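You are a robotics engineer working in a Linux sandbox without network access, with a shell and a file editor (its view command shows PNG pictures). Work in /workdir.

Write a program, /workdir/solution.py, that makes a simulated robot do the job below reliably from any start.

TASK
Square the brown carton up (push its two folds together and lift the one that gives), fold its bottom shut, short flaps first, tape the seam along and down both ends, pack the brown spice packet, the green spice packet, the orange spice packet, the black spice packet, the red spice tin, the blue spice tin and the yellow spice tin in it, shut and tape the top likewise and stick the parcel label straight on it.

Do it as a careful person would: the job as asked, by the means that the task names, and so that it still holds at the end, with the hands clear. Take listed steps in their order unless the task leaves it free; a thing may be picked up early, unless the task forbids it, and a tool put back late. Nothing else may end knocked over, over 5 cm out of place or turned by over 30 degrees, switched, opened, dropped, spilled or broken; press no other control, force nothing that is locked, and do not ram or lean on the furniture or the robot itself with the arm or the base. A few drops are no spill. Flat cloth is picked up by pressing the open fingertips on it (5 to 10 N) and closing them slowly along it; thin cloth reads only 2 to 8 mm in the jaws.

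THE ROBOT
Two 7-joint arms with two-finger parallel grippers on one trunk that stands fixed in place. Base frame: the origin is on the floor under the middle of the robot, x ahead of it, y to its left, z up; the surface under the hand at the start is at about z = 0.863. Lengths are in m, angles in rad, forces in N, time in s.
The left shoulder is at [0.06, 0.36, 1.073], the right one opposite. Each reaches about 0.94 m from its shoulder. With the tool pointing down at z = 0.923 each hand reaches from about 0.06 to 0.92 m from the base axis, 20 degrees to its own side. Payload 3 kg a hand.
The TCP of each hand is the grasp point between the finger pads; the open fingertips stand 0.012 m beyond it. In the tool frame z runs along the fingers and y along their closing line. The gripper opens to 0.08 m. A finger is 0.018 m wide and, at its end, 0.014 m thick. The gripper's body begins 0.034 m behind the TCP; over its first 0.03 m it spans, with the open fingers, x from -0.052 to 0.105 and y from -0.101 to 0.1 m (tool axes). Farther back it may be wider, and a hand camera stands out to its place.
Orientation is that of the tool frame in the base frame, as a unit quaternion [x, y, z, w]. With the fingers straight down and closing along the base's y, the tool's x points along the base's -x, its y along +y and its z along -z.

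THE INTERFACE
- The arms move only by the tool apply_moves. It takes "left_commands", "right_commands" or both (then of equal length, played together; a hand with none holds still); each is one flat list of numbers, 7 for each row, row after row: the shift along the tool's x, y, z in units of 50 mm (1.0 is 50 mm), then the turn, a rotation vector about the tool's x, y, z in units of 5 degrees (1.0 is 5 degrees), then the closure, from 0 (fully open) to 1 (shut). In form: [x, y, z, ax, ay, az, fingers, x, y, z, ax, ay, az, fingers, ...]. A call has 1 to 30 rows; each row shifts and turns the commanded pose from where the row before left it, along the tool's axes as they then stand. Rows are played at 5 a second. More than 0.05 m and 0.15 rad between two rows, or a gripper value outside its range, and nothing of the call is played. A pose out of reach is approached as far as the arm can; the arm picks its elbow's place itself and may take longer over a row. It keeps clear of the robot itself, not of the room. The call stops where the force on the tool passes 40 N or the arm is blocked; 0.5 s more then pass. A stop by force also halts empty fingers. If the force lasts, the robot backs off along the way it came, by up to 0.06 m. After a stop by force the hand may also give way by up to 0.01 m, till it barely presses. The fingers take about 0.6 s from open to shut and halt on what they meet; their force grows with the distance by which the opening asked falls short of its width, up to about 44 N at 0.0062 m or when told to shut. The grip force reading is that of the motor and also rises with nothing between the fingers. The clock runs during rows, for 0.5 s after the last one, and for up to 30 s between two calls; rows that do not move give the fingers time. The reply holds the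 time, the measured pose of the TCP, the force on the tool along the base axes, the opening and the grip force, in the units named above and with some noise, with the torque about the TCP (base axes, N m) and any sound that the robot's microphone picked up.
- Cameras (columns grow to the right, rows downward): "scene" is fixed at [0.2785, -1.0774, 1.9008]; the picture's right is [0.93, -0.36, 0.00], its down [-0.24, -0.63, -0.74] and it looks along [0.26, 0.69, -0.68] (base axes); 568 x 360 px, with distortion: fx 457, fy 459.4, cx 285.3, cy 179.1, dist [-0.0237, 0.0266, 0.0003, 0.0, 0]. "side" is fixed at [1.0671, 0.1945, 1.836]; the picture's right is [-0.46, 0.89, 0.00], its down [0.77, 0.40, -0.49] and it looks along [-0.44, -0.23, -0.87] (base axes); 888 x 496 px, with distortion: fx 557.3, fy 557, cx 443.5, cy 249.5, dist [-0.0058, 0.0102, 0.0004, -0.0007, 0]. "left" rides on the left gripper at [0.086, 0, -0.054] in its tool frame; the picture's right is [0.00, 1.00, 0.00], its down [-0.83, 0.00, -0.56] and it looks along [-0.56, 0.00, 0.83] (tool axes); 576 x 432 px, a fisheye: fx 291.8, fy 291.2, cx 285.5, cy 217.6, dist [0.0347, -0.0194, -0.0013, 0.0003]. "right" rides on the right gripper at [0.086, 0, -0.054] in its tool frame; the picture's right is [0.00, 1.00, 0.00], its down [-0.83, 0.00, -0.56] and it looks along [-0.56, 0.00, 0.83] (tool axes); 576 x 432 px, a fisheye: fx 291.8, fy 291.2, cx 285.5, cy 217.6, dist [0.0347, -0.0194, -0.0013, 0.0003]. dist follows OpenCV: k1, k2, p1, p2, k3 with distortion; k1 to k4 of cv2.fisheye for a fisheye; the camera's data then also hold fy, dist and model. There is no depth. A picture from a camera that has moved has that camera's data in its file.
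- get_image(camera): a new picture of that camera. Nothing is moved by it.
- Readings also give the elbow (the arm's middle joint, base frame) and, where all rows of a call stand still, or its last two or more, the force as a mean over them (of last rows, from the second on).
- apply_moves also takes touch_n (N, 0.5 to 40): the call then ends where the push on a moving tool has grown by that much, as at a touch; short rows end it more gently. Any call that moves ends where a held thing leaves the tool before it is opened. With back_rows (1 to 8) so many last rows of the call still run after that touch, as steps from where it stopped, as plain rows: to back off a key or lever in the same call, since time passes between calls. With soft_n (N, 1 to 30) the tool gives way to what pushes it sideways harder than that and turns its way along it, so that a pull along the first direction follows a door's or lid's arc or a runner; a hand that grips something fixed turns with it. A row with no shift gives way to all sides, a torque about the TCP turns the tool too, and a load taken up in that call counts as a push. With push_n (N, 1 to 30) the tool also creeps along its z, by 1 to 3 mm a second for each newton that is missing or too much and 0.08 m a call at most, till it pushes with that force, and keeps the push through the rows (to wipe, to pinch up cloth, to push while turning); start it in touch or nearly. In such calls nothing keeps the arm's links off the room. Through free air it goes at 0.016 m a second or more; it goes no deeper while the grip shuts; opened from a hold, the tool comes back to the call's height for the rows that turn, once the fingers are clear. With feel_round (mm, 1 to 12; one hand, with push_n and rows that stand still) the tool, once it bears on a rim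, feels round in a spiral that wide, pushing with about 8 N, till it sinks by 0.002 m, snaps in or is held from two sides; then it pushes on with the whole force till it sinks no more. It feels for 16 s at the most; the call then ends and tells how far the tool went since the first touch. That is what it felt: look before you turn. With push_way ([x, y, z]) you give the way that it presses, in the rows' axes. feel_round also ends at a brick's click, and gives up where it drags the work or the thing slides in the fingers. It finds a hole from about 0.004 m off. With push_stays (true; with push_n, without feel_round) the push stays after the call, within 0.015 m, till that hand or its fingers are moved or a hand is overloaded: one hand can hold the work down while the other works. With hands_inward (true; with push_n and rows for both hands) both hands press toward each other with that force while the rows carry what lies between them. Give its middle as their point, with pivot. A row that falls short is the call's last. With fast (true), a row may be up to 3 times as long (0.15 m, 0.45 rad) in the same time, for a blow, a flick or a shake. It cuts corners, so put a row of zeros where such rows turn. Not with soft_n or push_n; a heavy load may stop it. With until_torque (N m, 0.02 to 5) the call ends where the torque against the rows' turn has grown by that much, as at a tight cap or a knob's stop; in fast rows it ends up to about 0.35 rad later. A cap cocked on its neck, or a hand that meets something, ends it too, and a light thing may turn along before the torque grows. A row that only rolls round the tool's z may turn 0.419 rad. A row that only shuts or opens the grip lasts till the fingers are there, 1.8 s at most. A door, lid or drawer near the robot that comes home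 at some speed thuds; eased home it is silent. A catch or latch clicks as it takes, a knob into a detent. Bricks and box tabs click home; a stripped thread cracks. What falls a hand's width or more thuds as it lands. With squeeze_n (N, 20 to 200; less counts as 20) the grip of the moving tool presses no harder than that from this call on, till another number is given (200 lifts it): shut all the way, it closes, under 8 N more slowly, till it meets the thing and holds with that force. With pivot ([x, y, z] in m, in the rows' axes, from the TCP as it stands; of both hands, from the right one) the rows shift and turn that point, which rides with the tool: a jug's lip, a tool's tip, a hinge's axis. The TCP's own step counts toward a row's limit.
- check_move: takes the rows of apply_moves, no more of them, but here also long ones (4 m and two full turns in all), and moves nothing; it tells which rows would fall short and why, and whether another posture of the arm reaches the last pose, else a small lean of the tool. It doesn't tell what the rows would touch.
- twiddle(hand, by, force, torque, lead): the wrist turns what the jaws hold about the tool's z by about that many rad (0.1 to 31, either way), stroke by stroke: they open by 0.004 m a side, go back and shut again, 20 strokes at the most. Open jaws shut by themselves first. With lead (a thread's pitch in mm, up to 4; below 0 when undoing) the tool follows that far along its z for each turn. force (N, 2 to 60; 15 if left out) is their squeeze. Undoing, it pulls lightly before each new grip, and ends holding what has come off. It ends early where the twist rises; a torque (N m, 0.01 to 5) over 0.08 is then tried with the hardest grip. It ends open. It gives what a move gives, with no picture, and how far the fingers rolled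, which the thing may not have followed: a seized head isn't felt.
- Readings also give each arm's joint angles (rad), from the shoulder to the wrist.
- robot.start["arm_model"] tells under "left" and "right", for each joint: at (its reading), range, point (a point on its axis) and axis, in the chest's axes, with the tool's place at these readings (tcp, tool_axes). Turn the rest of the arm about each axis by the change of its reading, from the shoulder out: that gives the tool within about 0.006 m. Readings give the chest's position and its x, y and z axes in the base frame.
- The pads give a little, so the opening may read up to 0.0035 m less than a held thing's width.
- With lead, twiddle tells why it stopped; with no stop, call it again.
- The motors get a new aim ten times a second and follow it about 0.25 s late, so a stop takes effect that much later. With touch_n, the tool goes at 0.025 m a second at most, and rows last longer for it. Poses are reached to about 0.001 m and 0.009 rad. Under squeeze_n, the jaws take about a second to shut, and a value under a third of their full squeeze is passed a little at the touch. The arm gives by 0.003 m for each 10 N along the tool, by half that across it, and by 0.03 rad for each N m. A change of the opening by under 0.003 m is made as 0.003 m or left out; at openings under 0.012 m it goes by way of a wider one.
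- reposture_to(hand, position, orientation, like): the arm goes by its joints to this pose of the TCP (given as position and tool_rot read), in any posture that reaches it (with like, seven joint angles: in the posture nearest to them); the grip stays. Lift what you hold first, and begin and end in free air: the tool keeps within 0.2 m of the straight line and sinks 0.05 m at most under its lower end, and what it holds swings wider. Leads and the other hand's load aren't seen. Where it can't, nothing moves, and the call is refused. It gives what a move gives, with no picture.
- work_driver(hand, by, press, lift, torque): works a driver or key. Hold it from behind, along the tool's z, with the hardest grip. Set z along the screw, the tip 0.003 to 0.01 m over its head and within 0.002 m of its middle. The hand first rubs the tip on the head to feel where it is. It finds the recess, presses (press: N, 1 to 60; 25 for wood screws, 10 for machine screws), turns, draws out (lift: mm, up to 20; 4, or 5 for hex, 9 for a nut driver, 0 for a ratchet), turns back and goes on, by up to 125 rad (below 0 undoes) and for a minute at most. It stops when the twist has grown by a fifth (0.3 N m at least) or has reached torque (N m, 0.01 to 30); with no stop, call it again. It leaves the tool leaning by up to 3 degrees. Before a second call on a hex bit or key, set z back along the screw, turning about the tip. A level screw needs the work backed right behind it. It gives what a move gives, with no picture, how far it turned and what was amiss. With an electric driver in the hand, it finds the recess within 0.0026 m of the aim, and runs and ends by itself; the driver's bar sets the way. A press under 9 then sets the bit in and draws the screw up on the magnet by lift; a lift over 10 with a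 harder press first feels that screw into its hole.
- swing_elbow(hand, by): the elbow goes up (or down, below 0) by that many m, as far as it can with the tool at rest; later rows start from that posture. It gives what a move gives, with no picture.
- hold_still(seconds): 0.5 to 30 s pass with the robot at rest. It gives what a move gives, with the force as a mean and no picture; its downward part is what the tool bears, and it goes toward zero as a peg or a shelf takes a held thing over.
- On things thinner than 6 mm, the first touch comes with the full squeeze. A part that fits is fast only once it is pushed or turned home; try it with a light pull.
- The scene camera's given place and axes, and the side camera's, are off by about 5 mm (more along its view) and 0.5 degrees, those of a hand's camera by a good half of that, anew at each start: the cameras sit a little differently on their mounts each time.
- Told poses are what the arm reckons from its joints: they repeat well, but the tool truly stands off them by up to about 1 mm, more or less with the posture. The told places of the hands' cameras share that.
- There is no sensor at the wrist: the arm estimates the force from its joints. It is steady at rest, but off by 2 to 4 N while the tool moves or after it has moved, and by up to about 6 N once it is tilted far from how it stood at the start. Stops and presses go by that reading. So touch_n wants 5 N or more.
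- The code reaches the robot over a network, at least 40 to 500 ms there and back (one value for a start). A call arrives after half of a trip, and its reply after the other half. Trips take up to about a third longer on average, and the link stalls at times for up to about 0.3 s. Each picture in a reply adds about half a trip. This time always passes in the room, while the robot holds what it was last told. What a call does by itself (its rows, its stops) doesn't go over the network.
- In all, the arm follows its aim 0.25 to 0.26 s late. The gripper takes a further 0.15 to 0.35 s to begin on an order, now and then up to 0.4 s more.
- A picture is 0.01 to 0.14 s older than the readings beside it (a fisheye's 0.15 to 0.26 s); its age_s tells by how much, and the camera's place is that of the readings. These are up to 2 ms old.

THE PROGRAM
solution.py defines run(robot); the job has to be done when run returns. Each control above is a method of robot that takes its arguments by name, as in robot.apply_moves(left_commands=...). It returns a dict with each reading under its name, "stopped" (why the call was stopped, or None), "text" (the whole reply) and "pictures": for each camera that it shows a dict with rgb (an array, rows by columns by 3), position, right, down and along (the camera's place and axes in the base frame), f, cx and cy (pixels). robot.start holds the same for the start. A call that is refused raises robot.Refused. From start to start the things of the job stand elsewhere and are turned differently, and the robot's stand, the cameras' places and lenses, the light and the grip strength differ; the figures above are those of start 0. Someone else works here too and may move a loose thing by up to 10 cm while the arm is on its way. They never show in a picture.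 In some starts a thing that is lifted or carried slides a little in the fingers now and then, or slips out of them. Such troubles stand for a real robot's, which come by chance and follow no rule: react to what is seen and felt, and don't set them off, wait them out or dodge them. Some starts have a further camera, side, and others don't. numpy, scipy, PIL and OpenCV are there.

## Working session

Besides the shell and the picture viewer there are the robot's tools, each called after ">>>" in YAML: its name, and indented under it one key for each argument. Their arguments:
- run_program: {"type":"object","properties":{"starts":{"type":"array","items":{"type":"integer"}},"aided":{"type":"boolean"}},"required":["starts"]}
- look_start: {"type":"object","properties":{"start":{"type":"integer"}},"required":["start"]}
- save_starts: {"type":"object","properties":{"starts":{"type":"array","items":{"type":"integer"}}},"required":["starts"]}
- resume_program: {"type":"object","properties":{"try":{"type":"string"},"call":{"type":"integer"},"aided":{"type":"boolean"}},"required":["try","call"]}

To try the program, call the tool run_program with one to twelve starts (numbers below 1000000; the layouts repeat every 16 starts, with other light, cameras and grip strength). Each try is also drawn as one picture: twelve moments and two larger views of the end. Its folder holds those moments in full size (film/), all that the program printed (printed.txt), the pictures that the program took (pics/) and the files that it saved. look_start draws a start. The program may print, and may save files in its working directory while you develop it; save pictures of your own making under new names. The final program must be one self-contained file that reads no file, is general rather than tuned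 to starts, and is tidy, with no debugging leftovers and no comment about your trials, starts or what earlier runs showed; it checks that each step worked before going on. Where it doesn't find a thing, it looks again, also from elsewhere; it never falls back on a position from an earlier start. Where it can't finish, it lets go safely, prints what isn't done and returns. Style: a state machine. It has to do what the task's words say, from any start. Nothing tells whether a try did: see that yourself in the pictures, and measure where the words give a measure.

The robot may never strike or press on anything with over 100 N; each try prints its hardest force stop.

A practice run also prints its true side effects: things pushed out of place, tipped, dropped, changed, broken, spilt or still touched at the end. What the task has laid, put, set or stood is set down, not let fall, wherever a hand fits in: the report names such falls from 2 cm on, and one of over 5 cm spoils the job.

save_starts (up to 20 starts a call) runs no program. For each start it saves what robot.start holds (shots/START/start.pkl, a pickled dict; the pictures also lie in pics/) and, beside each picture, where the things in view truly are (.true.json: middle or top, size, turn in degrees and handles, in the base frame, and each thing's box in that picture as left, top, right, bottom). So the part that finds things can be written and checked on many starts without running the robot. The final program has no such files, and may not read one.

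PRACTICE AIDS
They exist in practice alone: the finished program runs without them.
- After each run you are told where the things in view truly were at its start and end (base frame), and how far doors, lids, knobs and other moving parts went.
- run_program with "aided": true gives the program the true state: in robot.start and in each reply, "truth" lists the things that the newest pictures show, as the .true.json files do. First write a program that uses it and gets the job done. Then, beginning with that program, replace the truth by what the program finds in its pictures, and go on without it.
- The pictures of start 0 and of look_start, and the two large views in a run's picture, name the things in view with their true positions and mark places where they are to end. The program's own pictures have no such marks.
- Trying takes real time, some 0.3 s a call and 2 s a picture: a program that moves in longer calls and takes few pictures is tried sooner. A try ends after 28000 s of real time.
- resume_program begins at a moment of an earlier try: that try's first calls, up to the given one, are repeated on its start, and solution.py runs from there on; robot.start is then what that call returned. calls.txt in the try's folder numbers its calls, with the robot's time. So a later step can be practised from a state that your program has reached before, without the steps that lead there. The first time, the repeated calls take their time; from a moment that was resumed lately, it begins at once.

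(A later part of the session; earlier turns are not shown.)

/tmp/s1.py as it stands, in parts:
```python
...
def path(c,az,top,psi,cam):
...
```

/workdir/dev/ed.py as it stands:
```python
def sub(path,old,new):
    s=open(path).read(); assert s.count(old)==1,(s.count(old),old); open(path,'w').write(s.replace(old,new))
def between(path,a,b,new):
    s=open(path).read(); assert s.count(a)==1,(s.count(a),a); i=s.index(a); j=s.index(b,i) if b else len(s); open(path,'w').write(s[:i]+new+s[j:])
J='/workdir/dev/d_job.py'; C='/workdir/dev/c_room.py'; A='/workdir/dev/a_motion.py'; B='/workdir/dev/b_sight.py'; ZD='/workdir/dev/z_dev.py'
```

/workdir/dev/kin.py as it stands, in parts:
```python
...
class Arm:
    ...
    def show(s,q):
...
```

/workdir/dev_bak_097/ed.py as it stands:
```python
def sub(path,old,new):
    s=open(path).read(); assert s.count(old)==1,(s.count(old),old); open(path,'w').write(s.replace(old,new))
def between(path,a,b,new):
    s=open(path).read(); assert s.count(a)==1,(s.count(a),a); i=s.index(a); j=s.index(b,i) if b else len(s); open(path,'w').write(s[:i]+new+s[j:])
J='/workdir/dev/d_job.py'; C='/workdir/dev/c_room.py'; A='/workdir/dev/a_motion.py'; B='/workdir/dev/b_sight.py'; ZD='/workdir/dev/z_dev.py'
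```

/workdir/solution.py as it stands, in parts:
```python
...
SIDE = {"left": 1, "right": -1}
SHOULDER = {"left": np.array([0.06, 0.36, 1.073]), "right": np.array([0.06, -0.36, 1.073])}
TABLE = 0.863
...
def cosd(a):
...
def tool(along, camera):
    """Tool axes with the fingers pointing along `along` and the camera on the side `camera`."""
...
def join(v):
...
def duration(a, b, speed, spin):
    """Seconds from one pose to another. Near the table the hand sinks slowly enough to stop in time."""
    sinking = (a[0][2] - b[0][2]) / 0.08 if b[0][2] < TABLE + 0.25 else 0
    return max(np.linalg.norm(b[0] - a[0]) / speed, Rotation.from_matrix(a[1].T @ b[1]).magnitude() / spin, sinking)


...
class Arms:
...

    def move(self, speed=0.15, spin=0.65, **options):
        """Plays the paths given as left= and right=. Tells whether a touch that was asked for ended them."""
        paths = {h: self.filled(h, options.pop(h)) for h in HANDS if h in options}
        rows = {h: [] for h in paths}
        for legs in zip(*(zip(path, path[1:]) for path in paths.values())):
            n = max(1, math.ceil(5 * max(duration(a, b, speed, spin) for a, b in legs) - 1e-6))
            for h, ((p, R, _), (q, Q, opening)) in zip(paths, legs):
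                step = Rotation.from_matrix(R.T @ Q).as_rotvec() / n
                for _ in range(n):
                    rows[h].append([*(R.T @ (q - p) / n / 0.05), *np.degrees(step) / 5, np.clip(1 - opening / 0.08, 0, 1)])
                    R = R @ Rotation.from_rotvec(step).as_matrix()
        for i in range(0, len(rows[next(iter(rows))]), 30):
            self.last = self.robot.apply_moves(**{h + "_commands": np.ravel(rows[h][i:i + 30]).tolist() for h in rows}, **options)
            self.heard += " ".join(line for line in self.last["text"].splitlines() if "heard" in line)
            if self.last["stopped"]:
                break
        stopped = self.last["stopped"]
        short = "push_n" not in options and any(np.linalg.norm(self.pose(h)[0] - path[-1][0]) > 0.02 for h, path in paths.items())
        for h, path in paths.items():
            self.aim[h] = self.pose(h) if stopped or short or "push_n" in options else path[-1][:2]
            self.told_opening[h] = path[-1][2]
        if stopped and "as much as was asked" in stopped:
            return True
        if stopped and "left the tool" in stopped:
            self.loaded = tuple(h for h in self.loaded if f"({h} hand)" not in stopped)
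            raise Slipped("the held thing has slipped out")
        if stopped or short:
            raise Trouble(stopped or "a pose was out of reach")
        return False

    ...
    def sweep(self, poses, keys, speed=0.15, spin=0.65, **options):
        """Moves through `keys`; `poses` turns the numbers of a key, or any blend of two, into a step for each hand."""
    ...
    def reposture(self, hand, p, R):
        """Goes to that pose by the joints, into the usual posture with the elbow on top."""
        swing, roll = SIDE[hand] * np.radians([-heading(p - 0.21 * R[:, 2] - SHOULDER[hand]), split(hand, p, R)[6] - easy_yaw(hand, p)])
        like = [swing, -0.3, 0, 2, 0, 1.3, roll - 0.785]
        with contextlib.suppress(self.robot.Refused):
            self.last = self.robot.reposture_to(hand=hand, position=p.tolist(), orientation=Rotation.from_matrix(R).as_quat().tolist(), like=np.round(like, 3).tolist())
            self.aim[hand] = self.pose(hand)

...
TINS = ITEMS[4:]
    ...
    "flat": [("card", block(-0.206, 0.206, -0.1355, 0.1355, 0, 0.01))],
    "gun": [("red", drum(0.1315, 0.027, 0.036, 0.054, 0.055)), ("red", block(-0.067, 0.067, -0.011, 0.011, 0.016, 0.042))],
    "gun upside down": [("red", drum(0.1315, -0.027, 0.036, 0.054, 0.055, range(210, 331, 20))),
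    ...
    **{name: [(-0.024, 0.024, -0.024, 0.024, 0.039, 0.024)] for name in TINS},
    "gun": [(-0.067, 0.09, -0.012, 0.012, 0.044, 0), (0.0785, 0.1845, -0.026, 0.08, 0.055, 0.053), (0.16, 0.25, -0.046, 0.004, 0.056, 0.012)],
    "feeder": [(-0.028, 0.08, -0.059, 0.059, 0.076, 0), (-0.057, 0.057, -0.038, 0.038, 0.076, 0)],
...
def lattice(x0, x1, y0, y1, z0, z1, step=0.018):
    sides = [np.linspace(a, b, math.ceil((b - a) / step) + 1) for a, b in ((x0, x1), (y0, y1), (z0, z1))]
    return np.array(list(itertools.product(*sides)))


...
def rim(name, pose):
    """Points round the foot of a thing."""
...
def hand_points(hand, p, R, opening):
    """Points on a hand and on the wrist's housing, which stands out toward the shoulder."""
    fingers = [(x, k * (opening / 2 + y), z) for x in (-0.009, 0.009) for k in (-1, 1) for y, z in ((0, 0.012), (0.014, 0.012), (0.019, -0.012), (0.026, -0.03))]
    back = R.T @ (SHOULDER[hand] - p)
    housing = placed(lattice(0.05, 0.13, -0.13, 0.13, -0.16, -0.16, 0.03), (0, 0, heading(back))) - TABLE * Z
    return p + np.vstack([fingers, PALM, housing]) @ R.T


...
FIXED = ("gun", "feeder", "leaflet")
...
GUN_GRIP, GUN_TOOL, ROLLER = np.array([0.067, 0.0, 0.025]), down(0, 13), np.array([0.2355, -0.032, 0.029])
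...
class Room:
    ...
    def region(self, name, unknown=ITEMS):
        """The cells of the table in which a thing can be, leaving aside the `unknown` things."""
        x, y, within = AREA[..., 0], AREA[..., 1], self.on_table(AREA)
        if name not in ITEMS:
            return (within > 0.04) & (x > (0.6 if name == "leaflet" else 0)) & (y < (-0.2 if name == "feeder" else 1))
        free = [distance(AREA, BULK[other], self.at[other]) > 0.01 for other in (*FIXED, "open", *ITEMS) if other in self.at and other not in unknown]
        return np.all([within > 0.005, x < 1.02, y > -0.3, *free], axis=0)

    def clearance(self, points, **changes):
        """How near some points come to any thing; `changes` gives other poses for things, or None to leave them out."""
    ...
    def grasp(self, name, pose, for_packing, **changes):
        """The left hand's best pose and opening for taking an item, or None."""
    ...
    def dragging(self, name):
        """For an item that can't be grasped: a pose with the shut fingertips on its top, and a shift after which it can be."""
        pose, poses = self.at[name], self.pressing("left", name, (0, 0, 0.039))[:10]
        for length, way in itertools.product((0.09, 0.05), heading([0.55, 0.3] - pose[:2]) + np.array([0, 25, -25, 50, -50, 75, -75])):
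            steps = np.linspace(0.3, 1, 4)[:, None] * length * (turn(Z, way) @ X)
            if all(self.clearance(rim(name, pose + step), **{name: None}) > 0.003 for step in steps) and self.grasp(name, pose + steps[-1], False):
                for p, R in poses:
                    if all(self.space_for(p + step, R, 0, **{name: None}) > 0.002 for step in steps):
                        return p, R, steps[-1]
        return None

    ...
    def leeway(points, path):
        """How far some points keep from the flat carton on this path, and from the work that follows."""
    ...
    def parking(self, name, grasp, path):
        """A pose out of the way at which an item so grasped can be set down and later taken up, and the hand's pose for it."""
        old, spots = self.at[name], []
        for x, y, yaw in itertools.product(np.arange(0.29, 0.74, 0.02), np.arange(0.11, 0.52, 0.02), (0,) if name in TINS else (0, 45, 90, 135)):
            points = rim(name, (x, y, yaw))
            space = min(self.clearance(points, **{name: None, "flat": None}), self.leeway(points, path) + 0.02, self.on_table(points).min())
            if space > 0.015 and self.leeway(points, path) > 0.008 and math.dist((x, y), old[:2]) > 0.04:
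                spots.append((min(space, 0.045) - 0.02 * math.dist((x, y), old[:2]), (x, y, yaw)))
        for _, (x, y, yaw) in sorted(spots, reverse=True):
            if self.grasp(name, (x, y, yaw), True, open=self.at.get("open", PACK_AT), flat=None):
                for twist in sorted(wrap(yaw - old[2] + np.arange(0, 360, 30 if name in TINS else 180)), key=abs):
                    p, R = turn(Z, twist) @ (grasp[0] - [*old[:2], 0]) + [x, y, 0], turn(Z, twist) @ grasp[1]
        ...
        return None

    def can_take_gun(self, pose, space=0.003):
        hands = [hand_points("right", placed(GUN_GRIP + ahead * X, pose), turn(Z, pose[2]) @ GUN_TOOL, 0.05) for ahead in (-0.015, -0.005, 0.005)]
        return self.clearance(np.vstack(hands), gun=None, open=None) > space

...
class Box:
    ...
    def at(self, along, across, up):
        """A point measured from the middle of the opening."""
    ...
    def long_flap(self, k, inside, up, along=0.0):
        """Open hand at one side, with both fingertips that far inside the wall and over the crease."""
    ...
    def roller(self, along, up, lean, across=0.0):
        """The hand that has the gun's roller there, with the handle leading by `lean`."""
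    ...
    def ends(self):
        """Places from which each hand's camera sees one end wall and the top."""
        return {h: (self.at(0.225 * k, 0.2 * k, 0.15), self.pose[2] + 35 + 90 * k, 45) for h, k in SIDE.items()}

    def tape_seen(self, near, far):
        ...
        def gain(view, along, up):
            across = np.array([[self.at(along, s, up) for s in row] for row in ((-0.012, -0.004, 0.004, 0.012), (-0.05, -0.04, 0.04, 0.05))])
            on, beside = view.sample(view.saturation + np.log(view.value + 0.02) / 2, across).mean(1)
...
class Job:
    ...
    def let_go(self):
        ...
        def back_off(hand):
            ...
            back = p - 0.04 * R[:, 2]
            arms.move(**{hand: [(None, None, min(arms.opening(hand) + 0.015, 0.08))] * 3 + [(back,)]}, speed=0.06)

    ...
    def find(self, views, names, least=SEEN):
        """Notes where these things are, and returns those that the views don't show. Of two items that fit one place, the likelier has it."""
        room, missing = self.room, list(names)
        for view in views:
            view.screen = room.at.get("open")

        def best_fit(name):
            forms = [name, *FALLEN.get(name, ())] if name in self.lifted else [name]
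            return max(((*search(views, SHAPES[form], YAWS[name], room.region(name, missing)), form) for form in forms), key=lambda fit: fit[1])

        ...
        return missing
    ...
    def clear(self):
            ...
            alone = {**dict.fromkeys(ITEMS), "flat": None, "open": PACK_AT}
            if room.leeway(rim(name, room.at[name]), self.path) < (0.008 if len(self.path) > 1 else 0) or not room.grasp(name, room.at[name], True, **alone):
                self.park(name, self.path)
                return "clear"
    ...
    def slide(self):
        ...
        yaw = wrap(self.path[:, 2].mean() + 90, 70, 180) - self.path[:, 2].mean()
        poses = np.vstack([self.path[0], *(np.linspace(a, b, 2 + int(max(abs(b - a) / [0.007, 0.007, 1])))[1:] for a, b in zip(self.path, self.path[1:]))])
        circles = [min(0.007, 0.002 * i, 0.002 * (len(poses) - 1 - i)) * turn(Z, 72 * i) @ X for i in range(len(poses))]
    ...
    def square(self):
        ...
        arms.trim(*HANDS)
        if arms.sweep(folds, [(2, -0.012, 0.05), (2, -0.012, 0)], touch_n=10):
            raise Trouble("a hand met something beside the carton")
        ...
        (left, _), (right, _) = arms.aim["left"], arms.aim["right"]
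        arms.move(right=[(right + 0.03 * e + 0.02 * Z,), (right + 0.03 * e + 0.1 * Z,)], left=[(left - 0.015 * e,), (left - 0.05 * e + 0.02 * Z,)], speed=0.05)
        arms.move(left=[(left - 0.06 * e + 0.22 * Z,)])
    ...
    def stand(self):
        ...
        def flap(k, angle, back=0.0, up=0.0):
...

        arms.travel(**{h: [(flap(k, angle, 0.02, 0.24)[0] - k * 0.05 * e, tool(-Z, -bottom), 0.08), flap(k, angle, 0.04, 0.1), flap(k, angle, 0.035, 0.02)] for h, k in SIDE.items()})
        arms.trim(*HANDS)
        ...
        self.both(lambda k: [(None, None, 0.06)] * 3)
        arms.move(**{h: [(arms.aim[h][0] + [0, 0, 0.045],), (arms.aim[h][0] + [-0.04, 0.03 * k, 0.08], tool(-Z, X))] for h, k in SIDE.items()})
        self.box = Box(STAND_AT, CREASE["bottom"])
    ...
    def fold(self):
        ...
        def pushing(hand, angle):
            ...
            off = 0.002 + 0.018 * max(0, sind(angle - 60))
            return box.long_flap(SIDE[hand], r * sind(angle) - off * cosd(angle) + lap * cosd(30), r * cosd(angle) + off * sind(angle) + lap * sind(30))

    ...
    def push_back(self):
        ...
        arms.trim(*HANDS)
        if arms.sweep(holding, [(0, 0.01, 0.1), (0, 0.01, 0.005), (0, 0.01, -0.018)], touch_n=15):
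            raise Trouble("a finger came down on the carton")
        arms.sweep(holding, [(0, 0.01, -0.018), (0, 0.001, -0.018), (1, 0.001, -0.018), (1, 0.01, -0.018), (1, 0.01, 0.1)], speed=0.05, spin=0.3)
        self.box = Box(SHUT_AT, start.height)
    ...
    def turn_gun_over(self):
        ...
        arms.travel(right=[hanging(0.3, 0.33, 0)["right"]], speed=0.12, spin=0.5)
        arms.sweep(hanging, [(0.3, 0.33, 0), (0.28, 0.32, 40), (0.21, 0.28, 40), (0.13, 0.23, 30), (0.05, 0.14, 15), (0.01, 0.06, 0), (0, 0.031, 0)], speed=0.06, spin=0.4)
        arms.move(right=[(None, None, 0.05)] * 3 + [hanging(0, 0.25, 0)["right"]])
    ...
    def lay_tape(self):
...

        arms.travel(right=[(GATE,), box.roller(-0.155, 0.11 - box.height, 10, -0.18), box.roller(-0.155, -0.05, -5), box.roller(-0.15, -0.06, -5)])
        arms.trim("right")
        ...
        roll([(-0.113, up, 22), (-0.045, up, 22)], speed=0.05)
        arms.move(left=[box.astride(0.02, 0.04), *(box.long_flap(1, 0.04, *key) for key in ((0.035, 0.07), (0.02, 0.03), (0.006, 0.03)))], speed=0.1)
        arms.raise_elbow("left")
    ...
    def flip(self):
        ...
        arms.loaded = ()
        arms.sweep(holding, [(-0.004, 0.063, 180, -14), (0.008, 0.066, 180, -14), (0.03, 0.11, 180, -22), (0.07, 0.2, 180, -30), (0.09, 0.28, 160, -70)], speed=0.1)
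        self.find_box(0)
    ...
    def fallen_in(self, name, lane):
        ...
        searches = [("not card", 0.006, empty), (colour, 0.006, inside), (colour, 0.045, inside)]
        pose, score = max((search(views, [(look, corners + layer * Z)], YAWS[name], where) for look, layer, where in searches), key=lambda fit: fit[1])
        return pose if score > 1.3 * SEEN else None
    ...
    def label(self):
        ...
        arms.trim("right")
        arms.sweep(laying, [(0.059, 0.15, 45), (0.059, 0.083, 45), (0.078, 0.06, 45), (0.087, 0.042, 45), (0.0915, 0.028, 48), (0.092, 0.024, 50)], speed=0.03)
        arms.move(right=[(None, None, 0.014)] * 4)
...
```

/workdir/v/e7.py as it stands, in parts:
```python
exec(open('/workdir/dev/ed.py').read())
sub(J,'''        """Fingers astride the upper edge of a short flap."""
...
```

```bash
cd /workdir && cp solution.py /tmp/before_wrap.py && cat > /tmp/e8.py <<'EOF'
exec(open('/workdir/dev/ed.py').read())
def brk(path,before,after,anchor):
    "break the line between `before` and `after`, continuing under the column just past `anchor`"
    s=open(path).read(); key=before+' '+after; assert s.count(key)==1,(s.count(key),key)
    i=s.index(key); start=s.rfind('\n',0,i)+1; line=s[start:s.index('\n',i)]
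    col=line.index(anchor)+len(anchor) if isinstance(anchor,str) else len(line)-len(line.lstrip())+anchor
    open(path,'w').write(s[:i]+before+'\n'+' '*col+after+s[i+len(key):])
brk(A,'as_quat().tolist(),','like=np.round','reposture_to(')
brk(C,'0.055, 0.053),','(0.16, 0.25','"gun": [')
brk(C,'for k in (-1, 1)','for y, z in ((0, 0.012)','fingers = [')
brk(C,'self.at[other]) > 0.01','for other in (*FIXED','free = [')
sub(C,'''            if all(self.clearance(rim(name, pose + step), **{name: None}) > 0.003 for step in steps) and self.grasp(name, pose + steps[-1], False):
''','''            free = all(self.clearance(rim(name, pose + step), **{name: None}) > 0.003 for step in steps)
            if free and self.grasp(name, pose + steps[-1], False):
''')
brk(C,'np.arange(0.11, 0.52, 0.02),','(0,) if name in TINS else (0, 45','itertools.product(')
brk(C,'@ GUN_TOOL, 0.05)','for ahead in (-0.015','hands = [')
brk(J,'for s in row]','for row in ((-0.012','np.array([')
sub(J,'''that the views don't show. Of two items that fit one place, the likelier has it."""''','''that the views don't show.

        Of two items that fit one place, the likelier has it."""''')
brk(J,'form) for form in forms),','key=lambda fit','return max(')
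sub(J,'''            if room.leeway(rim(name, room.at[name]), self.path) < (0.008 if len(self.path) > 1 else 0) or not room.grasp(name, room.at[name], True, **alone):
''','''            in_the_way = room.leeway(rim(name, room.at[name]), self.path) < (0.008 if len(self.path) > 1 else 0)
            if in_the_way or not room.grasp(name, room.at[name], True, **alone):
''')
brk(J,'[0.007, 0.007, 1])))[1:]','for a, b in zip(self.path','self.path[0], *(')
brk(J,'(right + 0.03 * e + 0.1 * Z,)],','left=[(left - 0.015','arms.move(')
brk(J,'tool(-Z, -bottom), 0.08),','flap(k, angle, 0.04, 0.1)','**{h: [')
brk(J,'0.08], tool(-Z, X))]','for h, k in SIDE','arms.move(**{')
brk(J,'+ lap * cosd(30),','r * cosd(angle) + off','box.long_flap(')
brk(J,'(1, 0.01, 0.1)],','speed=0.05, spin=0.3','arms.sweep(')
brk(J,'(0.05, 0.14, 15),','(0.01, 0.06, 0)','hanging, [')
brk(J,'10, -0.18),','box.roller(-0.155, -0.05','right=[')
brk(J,'(0.006, 0.03)))],','speed=0.1','arms.move(')
brk(J,'(0.03, 0.11, 180, -22),','(0.07, 0.2, 180','holding, [')
brk(J,'where in searches),','key=lambda fit','= max(')
brk(J,'(0.087, 0.042, 45),','(0.0915, 0.028','laying, [')
EOF
python3 /tmp/e8.py; cat dev/[a-y]_*.py > solution.py; awk 'length>140' solution.py; python3 - <<'EOF'
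import ast,difflib
a=ast.unparse(ast.parse(open('/tmp/before_wrap.py').read())).splitlines(); b=ast.unparse(ast.parse(open('/workdir/solution.py').read())).splitlines()
print('\n'.join(l[:170] for l in difflib.unified_diff(a,b,n=0,lineterm='')))
EOF
cp solution.py final_v1.py
```

```text
--- 
+++ 
@@ -581 +581,2 @@
-            if all((self.clearance(rim(name, pose + step), **{name: None}) > 0.003 for step in steps)) and self.grasp(name, pose + steps[-1], False):
+            free = all((self.clearance(rim(name, pose + step), **{name: None}) > 0.003 for step in steps))
+            if free and self.grasp(name, pose + steps[-1], False):
@@ -891 +892,3 @@
-        """Notes where these things are, and returns those that the views don't show. Of two items that fit one place, the likelier has it."""
+        """Notes where these things are, and returns those that the views don't show.
+
+        Of two items that fit one place, the likelier has it."""
@@ -1035 +1038,2 @@
-            if room.leeway(rim(name, room.at[name]), self.path) < (0.008 if len(self.path) > 1 else 0) or not room.grasp(name, room.at[name], True, **alone):
+            in_the_way = room.leeway(rim(name, room.at[name]), self.path) < (0.008 if len(self.path) > 1 else 0)
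+            if in_the_way or not room.grasp(name, room.at[name], True, **alone):
```

>>> run_program:
  starts: [72,73,74,75,76,77,78,79]

```text
start 72: the program ran to its end; ended at 1227 s after 530 calls; force stops 0; side effects: none; picture: runs/104_start72/film.png
truly, at the start (base frame, m): brown carton middle [0.622, -0.019, 0.865], turned -53.0 degrees; spice packet middle [0.685, 0.235, 0.882], turned 6.0 degrees; brown carton inside top [0.586, -0.046, 0.951], turned -53.0 degrees; spice packet middle [0.69, 0.412, 0.882], turned -150.0 degrees; spice packet middle [0.789, 0.151, 0.882], turned -61.0 degrees; spice packet middle [0.727, 0.323, 0.882], turned 95.0 degrees; spice tin middle [0.596, 0.255, 0.882], turned -120.0 degrees; spice tin middle [0.511, 0.193, 0.882], turned -50.0 degrees; spice tin middle [0.554, 0.352, 0.882], turned 173.0 degrees; parcel label middle [0.694, -0.569, 0.938], turned -87.0 degrees; brown carton left bottom flap middle [0.529, -0.044, 0.872], turned to 0.0 degrees (shut 90.0, open 0.0); brown carton front bottom flap middle [0.547, -0.075, 0.865], turned to 0.0 degrees (shut 90.0, open 0.0); brown carton left wall middle [0.601, 0.009, 0.872], turned to 2.0 degrees (shut 90.0, open 0.0); brown carton back bottom flap middle [0.648, -0.211, 0.875], turned to 0.0 degrees (shut 90.0, open 0.0); brown carton back wall middle [0.724, -0.155, 0.875], turned to 178.0 degrees (shut 90.0, open 0.0); brown carton left top flap middle [0.673, 0.063, 0.872], turned to 0.0 degrees (shut 90.0, open 0.0)
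truly, at the end (base frame, m): brown carton middle [0.532, -0.065, 0.915], turned 176.0 degrees; spice packet middle [0.628, 0.06, 0.889], turned -75.0 degrees; brown carton inside top [0.538, 0.022, 0.871], turned 176.0 degrees; spice packet middle [0.451, 0.074, 0.889], turned 73.0 degrees; spice packet middle [0.495, 0.065, 0.889], turned 72.0 degrees; spice packet middle [0.556, 0.059, 0.887], turned -93.0 degrees; spice tin middle [0.626, -0.018, 0.89], turned -173.0 degrees; spice tin middle [0.449, -0.003, 0.89], turned -60.0 degrees; spice tin middle [0.538, -0.008, 0.886], turned 120.0 degrees; parcel label middle [0.531, -0.019, 0.968], turned -95.0 degrees; red tape gun middle [0.659, -0.396, 0.892], turned 6.0 degrees; label feeder middle [0.72, -0.568, 0.9], turned -87.0 degrees; brown carton back top flap middle [0.541, 0.065, 0.966], turned to 90.2 degrees (shut 90.0, open 0.0); brown carton right top flap middle [0.46, 0.028, 0.962], turned to 90.0 degrees (shut 90.0, open 0.0); brown carton left top flap middle [0.616, 0.016, 0.962], turned to 90.0 degrees (shut 90.0, open 0.0); brown carton back wall middle [0.544, 0.108, 0.915], turned to 90.3 degrees (shut 90.0, open 0.0)
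truly, parts that move: brown carton left bottom flap turns from 90 (shut) to 0 (open) degrees: 0 at the start, -0.5 to 120 on the way, 89.7 at the end; brown carton front bottom flap turns from 90 (shut) to 0 (open) degrees: 0 at the start, 0 to 90.3 on the way, 90 at the end; brown carton left wall turns from 90 (shut) to 0 (open) degrees: 2 at the start, 2 to 131.4 on the way, 89.7 at the end; brown carton back bottom flap turns from 90 (shut) to 0 (open) degrees: 0 at the start, -1.1 to 90.3 on the way, 90 at the end; brown carton back wall turns from 90 (shut) to 0 (open) degrees: 178 at the start, 90.3 to 178 on the way, 90.3 at the end; brown carton left top flap turns from 90 (shut) to 0 (open) degrees: 0 at the start, -1.5 to 117.5 on the way, 90 at the end; brown carton right bottom flap turns from 90 (shut) to 0 (open) degrees: -0 at the start, -2.4 to 118 on the way, 89.7 at the end; brown carton front top flap turns from 90 (shut) to 0 (open) degrees: 0 at the start, 0 to 90.3 on the way, 90.2 at the end
pack: the held thing has slipped out
tape: the held thing has slipped out

start 73: the program ran to its end; ended at 1157 s after 477 calls; force stops 0; side effects: none; picture: runs/104_start73/film.png
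truly, at the start (base frame, m): brown carton middle [0.523, 0.017, 0.865], turned -170.0 degrees; spice packet middle [0.733, 0.089, 0.882], turned 162.0 degrees; brown carton inside top [0.516, 0.061, 0.951], turned -170.0 degrees; spice packet middle [0.501, 0.277, 0.882], turned 72.0 degrees; spice packet middle [0.704, 0.201, 0.882], turned 146.0 degrees; spice packet middle [0.704, 0.363, 0.882], turned 146.0 degrees; spice tin middle [0.374, 0.256, 0.882], turned 169.0 degrees; spice tin middle [0.605, 0.312, 0.882], turned -57.0 degrees; spice tin middle [0.426, 0.386, 0.882], turned -28.0 degrees; parcel label middle [0.679, -0.554, 0.938], turned -94.0 degrees; brown carton left top flap middle [0.573, -0.066, 0.872], turned to 0.0 degrees (shut 90.0, open 0.0); brown carton front top flap middle [0.539, -0.076, 0.865], turned to 0.0 degrees (shut 90.0, open 0.0); brown carton left wall middle [0.558, 0.023, 0.872], turned to 2.0 degrees (shut 90.0, open 0.0); red tape gun middle [0.531, -0.283, 0.892], turned 17.0 degrees; brown carton back top flap middle [0.372, -0.105, 0.875], turned to 0.0 degrees (shut 90.0, open 0.0); brown carton left bottom flap middle [0.543, 0.112, 0.872], turned to 0.0 degrees (shut 90.0, open 0.0)
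truly, at the end (base frame, m): brown carton middle [0.53, -0.069, 0.915], turned 176.0 degrees; spice packet middle [0.63, 0.051, 0.889], turned -83.0 degrees; brown carton inside top [0.537, 0.017, 0.871], turned 176.0 degrees; spice packet middle [0.447, 0.068, 0.889], turned -102.0 degrees; spice packet middle [0.49, 0.06, 0.889], turned 78.0 degrees; spice packet middle [0.554, 0.058, 0.887], turned -95.0 degrees; spice tin middle [0.556, -0.012, 0.888], turned 133.0 degrees; spice tin middle [0.476, -0.039, 0.894], turned 87.0 degrees; spice tin middle [0.552, 0.044, 0.926], turned 94.0 degrees; parcel label middle [0.53, -0.022, 0.968], turned -94.0 degrees; label feeder middle [0.705, -0.556, 0.9], turned -94.0 degrees; red tape gun middle [0.532, -0.282, 0.892], turned 16.0 degrees; brown carton back top flap middle [0.54, 0.061, 0.966], turned to 90.2 degrees (shut 90.0, open 0.0); brown carton right top flap middle [0.458, 0.023, 0.962], turned to 90.0 degrees (shut 90.0, open 0.0); brown carton left top flap middle [0.615, 0.011, 0.962], turned to 90.0 degrees (shut 90.0, open 0.0); brown carton back wall middle [0.543, 0.104, 0.915], turned to 90.2 degrees (shut 90.0, open 0.0)
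truly, parts that move: brown carton left top flap turns from 90 (shut) to 0 (open) degrees: 0 at the start, -1.5 to 118 on the way, 90 at the end; brown carton front top flap turns from 90 (shut) to 0 (open) degrees: 0 at the start, 0 to 90.3 on the way, 90.2 at the end; brown carton left wall turns from 90 (shut) to 0 (open) degrees: 2 at the start, 2 to 132 on the way, 89.8 at the end; brown carton back top flap turns from 90 (shut) to 0 (open) degrees: 0 at the start, -1 to 90.3 on the way, 90.2 at the end; brown carton left bottom flap turns from 90 (shut) to 0 (open) degrees: 0 at the start, -1 to 117.3 on the way, 89.7 at the end; brown carton front bottom flap turns from 90 (shut) to 0 (open) degrees: 0 at the start, 0 to 90.3 on the way, 90 at the end; brown carton back bottom flap turns from 90 (shut) to 0 (open) degrees: 0 at the start, -0.3 to 90.3 on the way, 90 at the end; brown carton right top flap turns from 90 (shut) to 0 (open) degrees: -0 at the start, -0.3 to 116 on the way, 90 at the end
pack: a pose was out of reach

start 74: the program ran to its end; ended at 1238 s after 531 calls; force stops 0; side effects: none; picture: runs/104_start74/film.png
truly, at the start (base frame, m): brown carton middle [0.589, -0.013, 0.865], turned -83.0 degrees; spice packet middle [0.392, 0.288, 0.882], turned 67.0 degrees; brown carton inside top [0.544, -0.019, 0.951], turned -83.0 degrees; spice packet middle [0.592, 0.161, 0.882], turned -166.0 degrees; spice packet middle [0.726, 0.348, 0.882], turned 74.0 degrees; spice packet middle [0.814, 0.129, 0.882], turned 39.0 degrees; spice tin middle [0.616, 0.285, 0.882], turned -92.0 degrees; spice tin middle [0.676, 0.196, 0.882], turned 101.0 degrees; spice tin middle [0.525, 0.281, 0.882], turned -117.0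 degrees; parcel label middle [0.758, -0.556, 0.938], turned -87.0 degrees; brown carton back bottom flap middle [0.518, -0.194, 0.875], turned to 0.0 degrees (shut 90.0, open 0.0); brown carton back wall middle [0.611, -0.182, 0.875], turned to 178.0 degrees (shut 90.0, open 0.0); brown carton right bottom flap middle [0.526, -0.228, 0.868], turned to -0.0 degrees (shut 90.0, open 0.0); brown carton front bottom flap middle [0.496, -0.025, 0.865], turned to 0.0 degrees (shut 90.0, open 0.0); brown carton back top flap middle [0.704, -0.169, 0.875], turned to 0.0 degrees (shut 90.0, open 0.0); brown carton left bottom flap middle [0.495, 0.01, 0.872], turned to 0.0 degrees (shut 90.0, open 0.0)
truly, at the end (base frame, m): brown carton middle [0.534, -0.072, 0.915], turned 174.0 degrees; spice packet middle [0.633, 0.041, 0.889], turned -83.0 degrees; brown carton inside top [0.543, 0.015, 0.871], turned 174.0 degrees; spice packet middle [0.451, 0.063, 0.889], turned -101.0 degrees; spice packet middle [0.496, 0.06, 0.889], turned -101.0 degrees; spice packet middle [0.558, 0.052, 0.887], turned 83.0 degrees; spice tin middle [0.631, -0.02, 0.89], turned -126.0 degrees; spice tin middle [0.449, -0.002, 0.89], turned 55.0 degrees; spice tin middle [0.542, -0.013, 0.886], turned -159.0 degrees; parcel label middle [0.535, -0.026, 0.968], turned -97.0 degrees; red tape gun middle [0.58, -0.382, 0.892], turned 5.0 degrees; brown carton back top flap middle [0.542, 0.059, 0.966], turned to 90.2 degrees (shut 90.0, open 0.0); label feeder middle [0.784, -0.555, 0.9], turned -87.0 degrees; brown carton right top flap middle [0.462, 0.025, 0.962], turned to 90.0 degrees (shut 90.0, open 0.0); brown carton back wall middle [0.547, 0.102, 0.915], turned to 92.2 degrees (shut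 90.0, open 0.0); brown carton left top flap middle [0.618, 0.005, 0.962], turned to 90.0 degrees (shut 90.0, open 0.0)
truly, parts that move: brown carton back bottom flap turns from 90 (shut) to 0 (open) degrees: 0 at the start, -1.6 to 90.3 on the way, 90 at the end; brown carton back wall turns from 90 (shut) to 0 (open) degrees: 178 at the start, 90.4 to 178 on the way, 92.2 at the end; brown carton right bottom flap turns from 90 (shut) to 0 (open) degrees: -0 at the start, -1 to 116 on the way, 89.7 at the end; brown carton front bottom flap turns from 90 (shut) to 0 (open) degrees: 0 at the start, 0 to 90.3 on the way, 90 at the end; brown carton back top flap turns from 90 (shut) to 0 (open) degrees: 0 at the start, 0 to 90.3 on the way, 90.2 at the end; brown carton left bottom flap turns from 90 (shut) to 0 (open) degrees: 0 at the start, -0.4 to 124.4 on the way, 89.7 at the end; brown carton left top flap turns from 90 (shut) to 0 (open) degrees: 0 at the start, -1.5 to 114.9 on the way, 90 at the end; brown carton right top flap turns from 90 (shut) to 0 (open) degrees: -0 at the start, -0.2 to 122.4 on the way, 90 at the end
tape: the held thing has slipped out
tape: the held thing has slipped out

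start 75: the program ran to its end; ended at 1002 s after 471 calls; force stops 0; side effects: none; picture: runs/104_start75/film.png
truly, at the start (base frame, m): brown carton middle [0.596, 0.032, 0.865], turned -109.0 degrees; spice packet middle [0.882, 0.293, 0.882], turned -171.0 degrees; brown carton inside top [0.554, 0.046, 0.951], turned -109.0 degrees; spice packet middle [0.487, 0.441, 0.882], turned -3.0 degrees; spice packet middle [0.762, 0.311, 0.882], turned -59.0 degrees; spice packet middle [0.601, 0.336, 0.882], turned 151.0 degrees; spice tin middle [0.557, 0.252, 0.882], turned -176.0 degrees; spice tin middle [0.495, 0.345, 0.882], turned 33.0 degrees; spice tin middle [0.672, 0.216, 0.882], turned -134.0 degrees; parcel label middle [0.68, -0.49, 0.938], turned -106.0 degrees; brown carton back wall middle [0.541, -0.129, 0.875], turned to 178.0 degrees (shut 90.0, open 0.0); brown carton right wall middle [0.529, -0.163, 0.868], turned to 2.0 degrees (shut 90.0, open 0.0); brown carton back top flap middle [0.63, -0.159, 0.875], turned to 0.0 degrees (shut 90.0, open 0.0); brown carton back bottom flap middle [0.452, -0.099, 0.875], turned to 0.0 degrees (shut 90.0, open 0.0); brown carton right bottom flap middle [0.444, -0.133, 0.868], turned to -0.0 degrees (shut 90.0, open 0.0); brown carton front top flap middle [0.685, 0.001, 0.865], turned to 0.0 degrees (shut 90.0, open 0.0)
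truly, at the end (base frame, m): brown carton middle [0.531, -0.068, 0.915], turned 175.0 degrees; spice packet middle [0.629, 0.054, 0.889], turned -81.0 degrees; brown carton inside top [0.538, 0.018, 0.871], turned 175.0 degrees; spice packet middle [0.448, 0.073, 0.889], turned 76.0 degrees; spice packet middle [0.493, 0.065, 0.889], turned 75.0 degrees; spice packet middle [0.554, 0.058, 0.887], turned -95.0 degrees; spice tin middle [0.624, -0.021, 0.89], turned 144.0 degrees; spice tin middle [0.446, 0.001, 0.89], turned -17.0 degrees; spice tin middle [0.534, -0.009, 0.886], turned 164.0 degrees; parcel label middle [0.532, -0.022, 0.968], turned -95.0 degrees; red tape gun middle [0.59, -0.355, 0.892], turned 4.0 degrees; label feeder middle [0.705, -0.497, 0.9], turned -106.0 degrees; brown carton back top flap middle [0.538, 0.062, 0.966], turned to 90.2 degrees (shut 90.0, open 0.0); brown carton right top flap middle [0.458, 0.026, 0.962], turned to 90.0 degrees (shut 90.0, open 0.0); brown carton left top flap middle [0.615, 0.01, 0.962], turned to 90.0 degrees (shut 90.0, open 0.0); brown carton back wall middle [0.542, 0.105, 0.915], turned to 91.4 degrees (shut 90.0, open 0.0)
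truly, parts that move: brown carton back wall turns from 90 (shut) to 0 (open) degrees: 178 at the start, 90.7 to 178 on the way, 91.4 at the end; brown carton right wall turns from 90 (shut) to 0 (open) degrees: 2 at the start, 2 to 131.6 on the way, 88.6 at the end; brown carton back top flap turns from 90 (shut) to 0 (open) degrees: 0 at the start, 0 to 90.3 on the way, 90.2 at the end; brown carton back bottom flap turns from 90 (shut) to 0 (open) degrees: 0 at the start, -0.4 to 90.3 on the way, 90 at the end; brown carton right bottom flap turns from 90 (shut) to 0 (open) degrees: -0 at the start, -1.9 to 118.2 on the way, 89.7 at the end; brown carton front top flap turns from 90 (shut) to 0 (open) degrees: 0 at the start, 0 to 90.3 on the way, 90.2 at the end; brown carton left bottom flap turns from 90 (shut) to 0 (open) degrees: 0 at the start, -1.2 to 121.9 on the way, 89.7 at the end; brown carton left top flap turns from 90 (shut) to 0 (open) degrees: 0 at the start, -1.5 to 116.8 on the way, 90 at the end
pack: not where it was: yellow

start 76: the program ran to its end; ended at 1210 s after 553 calls; force stops 0; side effects: none; picture: runs/104_start76/film.png
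truly, at the start (base frame, m): brown carton middle [0.602, 0.064, 0.865], turned -100.0 degrees; spice packet middle [0.744, 0.444, 0.882], turned 120.0 degrees; brown carton inside top [0.558, 0.072, 0.951], turned -100.0 degrees; spice packet middle [0.47, 0.273, 0.882], turned -100.0 degrees; spice packet middle [0.468, 0.425, 0.882], turned 10.0 degrees; spice packet middle [0.712, 0.275, 0.882], turned -146.0 degrees; spice tin middle [0.392, 0.135, 0.882], turned -170.0 degrees; spice tin middle [0.362, 0.234, 0.882], turned -122.0 degrees; spice tin middle [0.604, 0.298, 0.882], turned -111.0 degrees; parcel label middle [0.671, -0.505, 0.938], turned -93.0 degrees; brown carton back top flap middle [0.663, -0.12, 0.875], turned to 0.0 degrees (shut 90.0, open 0.0); brown carton back wall middle [0.571, -0.103, 0.875], turned to 178.0 degrees (shut 90.0, open 0.0); brown carton back bottom flap middle [0.479, -0.086, 0.875], turned to 0.0 degrees (shut 90.0, open 0.0); brown carton front top flap middle [0.694, 0.047, 0.865], turned to 0.0 degrees (shut 90.0, open 0.0); brown carton left top flap middle [0.697, 0.082, 0.872], turned to 0.0 degrees (shut 90.0, open 0.0); brown carton left wall middle [0.609, 0.099, 0.872], turned to 2.0 degrees (shut 90.0, open 0.0)
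truly, at the end (base frame, m): brown carton middle [0.528, -0.069, 0.915], turned 175.0 degrees; spice packet middle [0.628, 0.055, 0.889], turned 100.0 degrees; spice packet middle [0.448, 0.071, 0.889], turned 74.0 degrees; spice packet middle [0.492, 0.065, 0.889], turned -106.0 degrees; spice packet middle [0.553, 0.056, 0.887], turned -96.0 degrees; spice tin middle [0.446, -0.004, 0.89], turned -151.0 degrees; spice tin middle [0.535, -0.01, 0.886], turned 143.0 degrees; parcel label middle [0.531, -0.022, 0.968], turned -95.0 degrees; label feeder middle [0.697, -0.506, 0.9], turned -93.0 degrees; red tape gun middle [0.569, -0.333, 0.892], turned -4.0 degrees; brown carton back top flap middle [0.539, 0.061, 0.966], turned to 90.2 degrees (shut 90.0, open 0.0); brown carton right top flap middle [0.457, 0.025, 0.962], turned to 90.0 degrees (shut 90.0, open 0.0); brown carton back wall middle [0.543, 0.104, 0.915], turned to 90.3 degrees (shut 90.0, open 0.0); brown carton left top flap middle [0.614, 0.01, 0.962], turned to 90.0 degrees (shut 90.0, open 0.0); brown carton front top flap middle [0.532, -0.026, 0.966], turned to 90.2 degrees (shut 90.0, open 0.0)
truly, parts that move: brown carton back top flap turns from 90 (shut) to 0 (open) degrees: 0 at the start, 0 to 90.3 on the way, 90.2 at the end; brown carton back wall turns from 90 (shut) to 0 (open) degrees: 178 at the start, 90.2 to 178 on the way, 90.3 at the end; brown carton back bottom flap turns from 90 (shut) to 0 (open) degrees: 0 at the start, -0.3 to 90.3 on the way, 90 at the end; brown carton front top flap turns from 90 (shut) to 0 (open) degrees: 0 at the start, 0 to 90.3 on the way, 90.2 at the end; brown carton left top flap turns from 90 (shut) to 0 (open) degrees: 0 at the start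, -1.5 to 118.4 on the way, 90 at the end; brown carton left wall turns from 90 (shut) to 0 (open) degrees: 2 at the start, 2 to 131.5 on the way, 89.7 at the end; brown carton left bottom flap turns from 90 (shut) to 0 (open) degrees: 0 at the start, -1.3 to 120.2 on the way, 89.7 at the end; brown carton front bottom flap turns from 90 (shut) to 0 (open) degrees: 0 at the start, 0 to 90.3 on the way, 90 at the end
clear: the held thing has slipped out
pack: the held thing has slipped out
pack: the held thing has slipped out
pack: the held thing has slipped out

start 77: the program ran to its end; ended at 1057 s after 460 calls; force stops 0; side effects: none; picture: runs/104_start77/film.png
truly, at the start (base frame, m): brown carton middle [0.66, -0.015, 0.865], turned -94.0 degrees; spice packet middle [0.698, 0.412, 0.882], turned -110.0 degrees; brown carton inside top [0.616, -0.012, 0.951], turned -94.0 degrees; spice packet middle [0.385, 0.196, 0.882], turned -85.0 degrees; spice packet middle [0.552, 0.324, 0.882], turned 158.0 degrees; spice packet middle [0.877, 0.267, 0.882], turned 15.0 degrees; spice tin middle [0.707, 0.309, 0.882], turned -158.0 degrees; spice tin middle [0.514, 0.207, 0.882], turned 66.0 degrees; spice tin middle [0.603, 0.212, 0.882], turned 60.0 degrees; parcel label middle [0.691, -0.551, 0.938], turned -88.0 degrees; brown carton front bottom flap middle [0.567, -0.009, 0.865], turned to 0.0 degrees (shut 90.0, open 0.0); brown carton back bottom flap middle [0.556, -0.178, 0.875], turned to 0.0 degrees (shut 90.0, open 0.0); brown carton left bottom flap middle [0.573, 0.026, 0.872], turned to 0.0 degrees (shut 90.0, open 0.0); brown carton back wall middle [0.65, -0.184, 0.875], turned to 178.0 degrees (shut 90.0,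 open 0.0); brown carton left wall middle [0.663, 0.021, 0.872], turned to 2.0 degrees (shut 90.0, open 0.0); brown carton right bottom flap middle [0.558, -0.214, 0.868], turned to -0.0 degrees (shut 90.0, open 0.0)
truly, at the end (base frame, m): brown carton middle [0.531, -0.07, 0.915], turned 175.0 degrees; spice packet middle [0.629, 0.052, 0.889], turned 102.0 degrees; brown carton inside top [0.538, 0.016, 0.871], turned 175.0 degrees; spice packet middle [0.448, 0.067, 0.889], turned 77.0 degrees; spice packet middle [0.492, 0.06, 0.889], turned -103.0 degrees; spice packet middle [0.555, 0.055, 0.887], turned 85.0 degrees; spice tin middle [0.626, -0.018, 0.89], turned 164.0 degrees; spice tin middle [0.445, -0.005, 0.89], turned 29.0 degrees; spice tin middle [0.538, -0.009, 0.886], turned 25.0 degrees; parcel label middle [0.533, -0.023, 0.968], turned -95.0 degrees; red tape gun middle [0.611, -0.379, 0.892], turned 13.0 degrees; label feeder middle [0.717, -0.55, 0.9], turned -88.0 degrees; brown carton back top flap middle [0.54, 0.06, 0.966], turned to 90.2 degrees (shut 90.0, open 0.0); brown carton right top flap middle [0.459, 0.024, 0.962], turned to 90.0 degrees (shut 90.0, open 0.0); brown carton back wall middle [0.544, 0.103, 0.915], turned to 90.8 degrees (shut 90.0, open 0.0); brown carton left top flap middle [0.616, 0.009, 0.962], turned to 90.0 degrees (shut 90.0, open 0.0)
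truly, parts that move: brown carton front bottom flap turns from 90 (shut) to 0 (open) degrees: 0 at the start, 0 to 90.3 on the way, 90 at the end; brown carton back bottom flap turns from 90 (shut) to 0 (open) degrees: 0 at the start, -0.3 to 90.3 on the way, 90 at the end; brown carton left bottom flap turns from 90 (shut) to 0 (open) degrees: 0 at the start, -0.5 to 119.4 on the way, 89.7 at the end; brown carton back wall turns from 90 (shut) to 0 (open) degrees: 178 at the start, 90.6 to 178 on the way, 90.8 at the end; brown carton left wall turns from 90 (shut) to 0 (open) degrees: 2 at the start, 2 to 131.6 on the way, 89.2 at the end; brown carton right bottom flap turns from 90 (shut) to 0 (open) degrees: -0 at the start, -2.2 to 116.5 on the way, 89.7 at the end; brown carton right top flap turns from 90 (shut) to 0 (open) degrees: -0 at the start, -0.2 to 117.6 on the way, 90 at the end; brown carton left top flap turns from 90 (shut) to 0 (open) degrees: 0 at the start, -1.5 to 117.2 on the way, 90 at the end

start 78: the program ran to its end; ended at 1171 s after 477 calls; force stops 0; side effects: none; picture: runs/104_start78/film.png
truly, at the start (base frame, m): brown carton middle [0.636, -0.056, 0.865], turned -80.0 degrees; spice packet middle [0.773, 0.138, 0.882], turned 167.0 degrees; brown carton inside top [0.593, -0.064, 0.951], turned -80.0 degrees; spice packet middle [0.828, 0.215, 0.882], turned 14.0 degrees; spice packet middle [0.415, 0.107, 0.882], turned 137.0 degrees; spice packet middle [0.704, 0.316, 0.882], turned -113.0 degrees; spice tin middle [0.676, 0.222, 0.882], turned -61.0 degrees; spice tin middle [0.581, 0.179, 0.882], turned -94.0 degrees; spice tin middle [0.561, 0.303, 0.882], turned -105.0 degrees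; parcel label middle [0.676, -0.613, 0.938], turned -89.0 degrees; brown carton back bottom flap middle [0.574, -0.24, 0.875], turned to 0.0 degrees (shut 90.0, open 0.0); brown carton right bottom flap middle [0.584, -0.274, 0.868], turned to -0.0 degrees (shut 90.0, open 0.0); brown carton front bottom flap middle [0.544, -0.072, 0.865], turned to 0.0 degrees (shut 90.0, open 0.0); brown carton back wall middle [0.666, -0.223, 0.875], turned to 178.0 degrees (shut 90.0, open 0.0); brown carton left bottom flap middle [0.542, -0.037, 0.872], turned to 0.0 degrees (shut 90.0, open 0.0); brown carton right wall middle [0.672, -0.258, 0.868], turned to 2.0 degrees (shut 90.0, open 0.0)
truly, at the end (base frame, m): brown carton middle [0.531, -0.065, 0.915], turned 176.0 degrees; spice packet middle [0.629, 0.058, 0.889], turned -80.0 degrees; brown carton inside top [0.537, 0.021, 0.871], turned 176.0 degrees; spice packet middle [0.446, 0.07, 0.889], turned 80.0 degrees; spice packet middle [0.491, 0.068, 0.889], turned 80.0 degrees; spice packet middle [0.555, 0.056, 0.887], turned 85.0 degrees; spice tin middle [0.626, -0.018, 0.89], turned -104.0 degrees; spice tin middle [0.447, -0.004, 0.89], turned -128.0 degrees; spice tin middle [0.539, -0.008, 0.886], turned -146.0 degrees; parcel label middle [0.534, -0.019, 0.968], turned -94.0 degrees; red tape gun middle [0.777, -0.46, 0.892], turned -3.0 degrees; brown carton back top flap middle [0.54, 0.065, 0.966], turned to 90.2 degrees (shut 90.0, open 0.0); label feeder middle [0.702, -0.613, 0.9], turned -89.0 degrees; brown carton right top flap middle [0.458, 0.027, 0.962], turned to 90.0 degrees (shut 90.0, open 0.0); brown carton left top flap middle [0.615, 0.015, 0.962], turned to 90.0 degrees (shut 90.0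, open 0.0); brown carton back wall middle [0.543, 0.108, 0.915], turned to 90.2 degrees (shut 90.0, open 0.0)
truly, parts that move: brown carton back bottom flap turns from 90 (shut) to 0 (open) degrees: 0 at the start, -1.6 to 90.3 on the way, 90 at the end; brown carton right bottom flap turns from 90 (shut) to 0 (open) degrees: -0 at the start, -1.4 to 122.7 on the way, 89.7 at the end; brown carton front bottom flap turns from 90 (shut) to 0 (open) degrees: 0 at the start, 0 to 90.3 on the way, 90 at the end; brown carton back wall turns from 90 (shut) to 0 (open) degrees: 178 at the start, 90 to 178 on the way, 90.2 at the end; brown carton left bottom flap turns from 90 (shut) to 0 (open) degrees: 0 at the start, -0.7 to 117.7 on the way, 89.7 at the end; brown carton right wall turns from 90 (shut) to 0 (open) degrees: 2 at the start, 2 to 131.8 on the way, 89.8 at the end; brown carton right top flap turns from 90 (shut) to 0 (open) degrees: -0 at the start, -0.2 to 118.9 on the way, 90 at the end; brown carton back top flap turns from 90 (shut) to 0 (open) degrees: 0 at the start, 0 to 90.3 on the way, 90.2 at the end
clear: the held thing has slipped out

start 79: the program ran to its end; ended at 1000 s after 462 calls; force stops 0; side effects: none; picture: runs/104_start79/film.png
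truly, at the start (base frame, m): brown carton middle [0.717, 0.068, 0.865], turned -112.0 degrees; spice packet middle [0.812, 0.264, 0.882], turned -168.0 degrees; brown carton inside top [0.676, 0.085, 0.951], turned -112.0 degrees; spice packet middle [0.691, 0.396, 0.882], turned -150.0 degrees; spice packet middle [0.856, 0.394, 0.882], turned 54.0 degrees; spice packet middle [0.924, 0.271, 0.882], turned 106.0 degrees; spice tin middle [0.586, 0.283, 0.882], turned -41.0 degrees; spice tin middle [0.529, 0.142, 0.882], turned 144.0 degrees; spice tin middle [0.525, 0.411, 0.882], turned 77.0 degrees; parcel label middle [0.717, -0.557, 0.938], turned -87.0 degrees; brown carton back bottom flap middle [0.566, -0.054, 0.875], turned to 0.0 degrees (shut 90.0, open 0.0); brown carton right bottom flap middle [0.556, -0.088, 0.868], turned to -0.0 degrees (shut 90.0, open 0.0); brown carton back wall middle [0.652, -0.089, 0.875], turned to 178.0 degrees (shut 90.0, open 0.0); brown carton back top flap middle [0.739, -0.125, 0.875], turned to 0.0 degrees (shut 90.0, open 0.0); brown carton left bottom flap middle [0.647, 0.134, 0.872], turned to 0.0 degrees (shut 90.0, open 0.0); brown carton front bottom flap middle [0.63, 0.103, 0.865], turned to 0.0 degrees (shut 90.0, open 0.0)
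truly, at the end (base frame, m): brown carton middle [0.531, -0.067, 0.915], turned 176.0 degrees; spice packet middle [0.628, 0.057, 0.889], turned -76.0 degrees; brown carton inside top [0.537, 0.019, 0.871], turned 176.0 degrees; spice packet middle [0.448, 0.072, 0.889], turned -104.0 degrees; spice packet middle [0.493, 0.063, 0.889], turned 77.0 degrees; spice packet middle [0.554, 0.057, 0.887], turned -95.0 degrees; spice tin middle [0.625, -0.018, 0.89], turned -83.0 degrees; spice tin middle [0.448, -0.002, 0.89], turned 123.0 degrees; spice tin middle [0.538, -0.009, 0.886], turned 14.0 degrees; parcel label middle [0.531, -0.02, 0.968], turned -94.0 degrees; red tape gun middle [0.653, -0.367, 0.892], turned 5.0 degrees; label feeder middle [0.743, -0.555, 0.9], turned -87.0 degrees; brown carton back top flap middle [0.54, 0.063, 0.966], turned to 90.2 degrees (shut 90.0, open 0.0); brown carton right top flap middle [0.458, 0.025, 0.962], turned to 90.0 degrees (shut 90.0, open 0.0); brown carton left top flap middle [0.615, 0.014, 0.962], turned to 90.0 degrees (shut 90.0, open 0.0); brown carton back wall middle [0.543, 0.106, 0.915], turned to 90.3 degrees (shut 90.0, open 0.0)
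truly, parts that move: brown carton back bottom flap turns from 90 (shut) to 0 (open) degrees: 0 at the start, -0.2 to 90.3 on the way, 90 at the end; brown carton right bottom flap turns from 90 (shut) to 0 (open) degrees: -0 at the start, -2.1 to 118.3 on the way, 89.7 at the end; brown carton back wall turns from 90 (shut) to 0 (open) degrees: 178 at the start, 90 to 178 on the way, 90.3 at the end; brown carton back top flap turns from 90 (shut) to 0 (open) degrees: 0 at the start, 0 to 90.3 on the way, 90.2 at the end; brown carton left bottom flap turns from 90 (shut) to 0 (open) degrees: 0 at the start, -1.2 to 116.2 on the way, 89.7 at the end; brown carton front bottom flap turns from 90 (shut) to 0 (open) degrees: 0 at the start, 0 to 90.3 on the way, 90 at the end; brown carton left wall turns from 90 (shut) to 0 (open) degrees: 2 at the start, 2 to 131.5 on the way, 89.7 at the end; brown carton left top flap turns from 90 (shut) to 0 (open) degrees: 0 at the start, -1.5 to 120.2 on the way, 90 at the end
pack: not where it was: green
```

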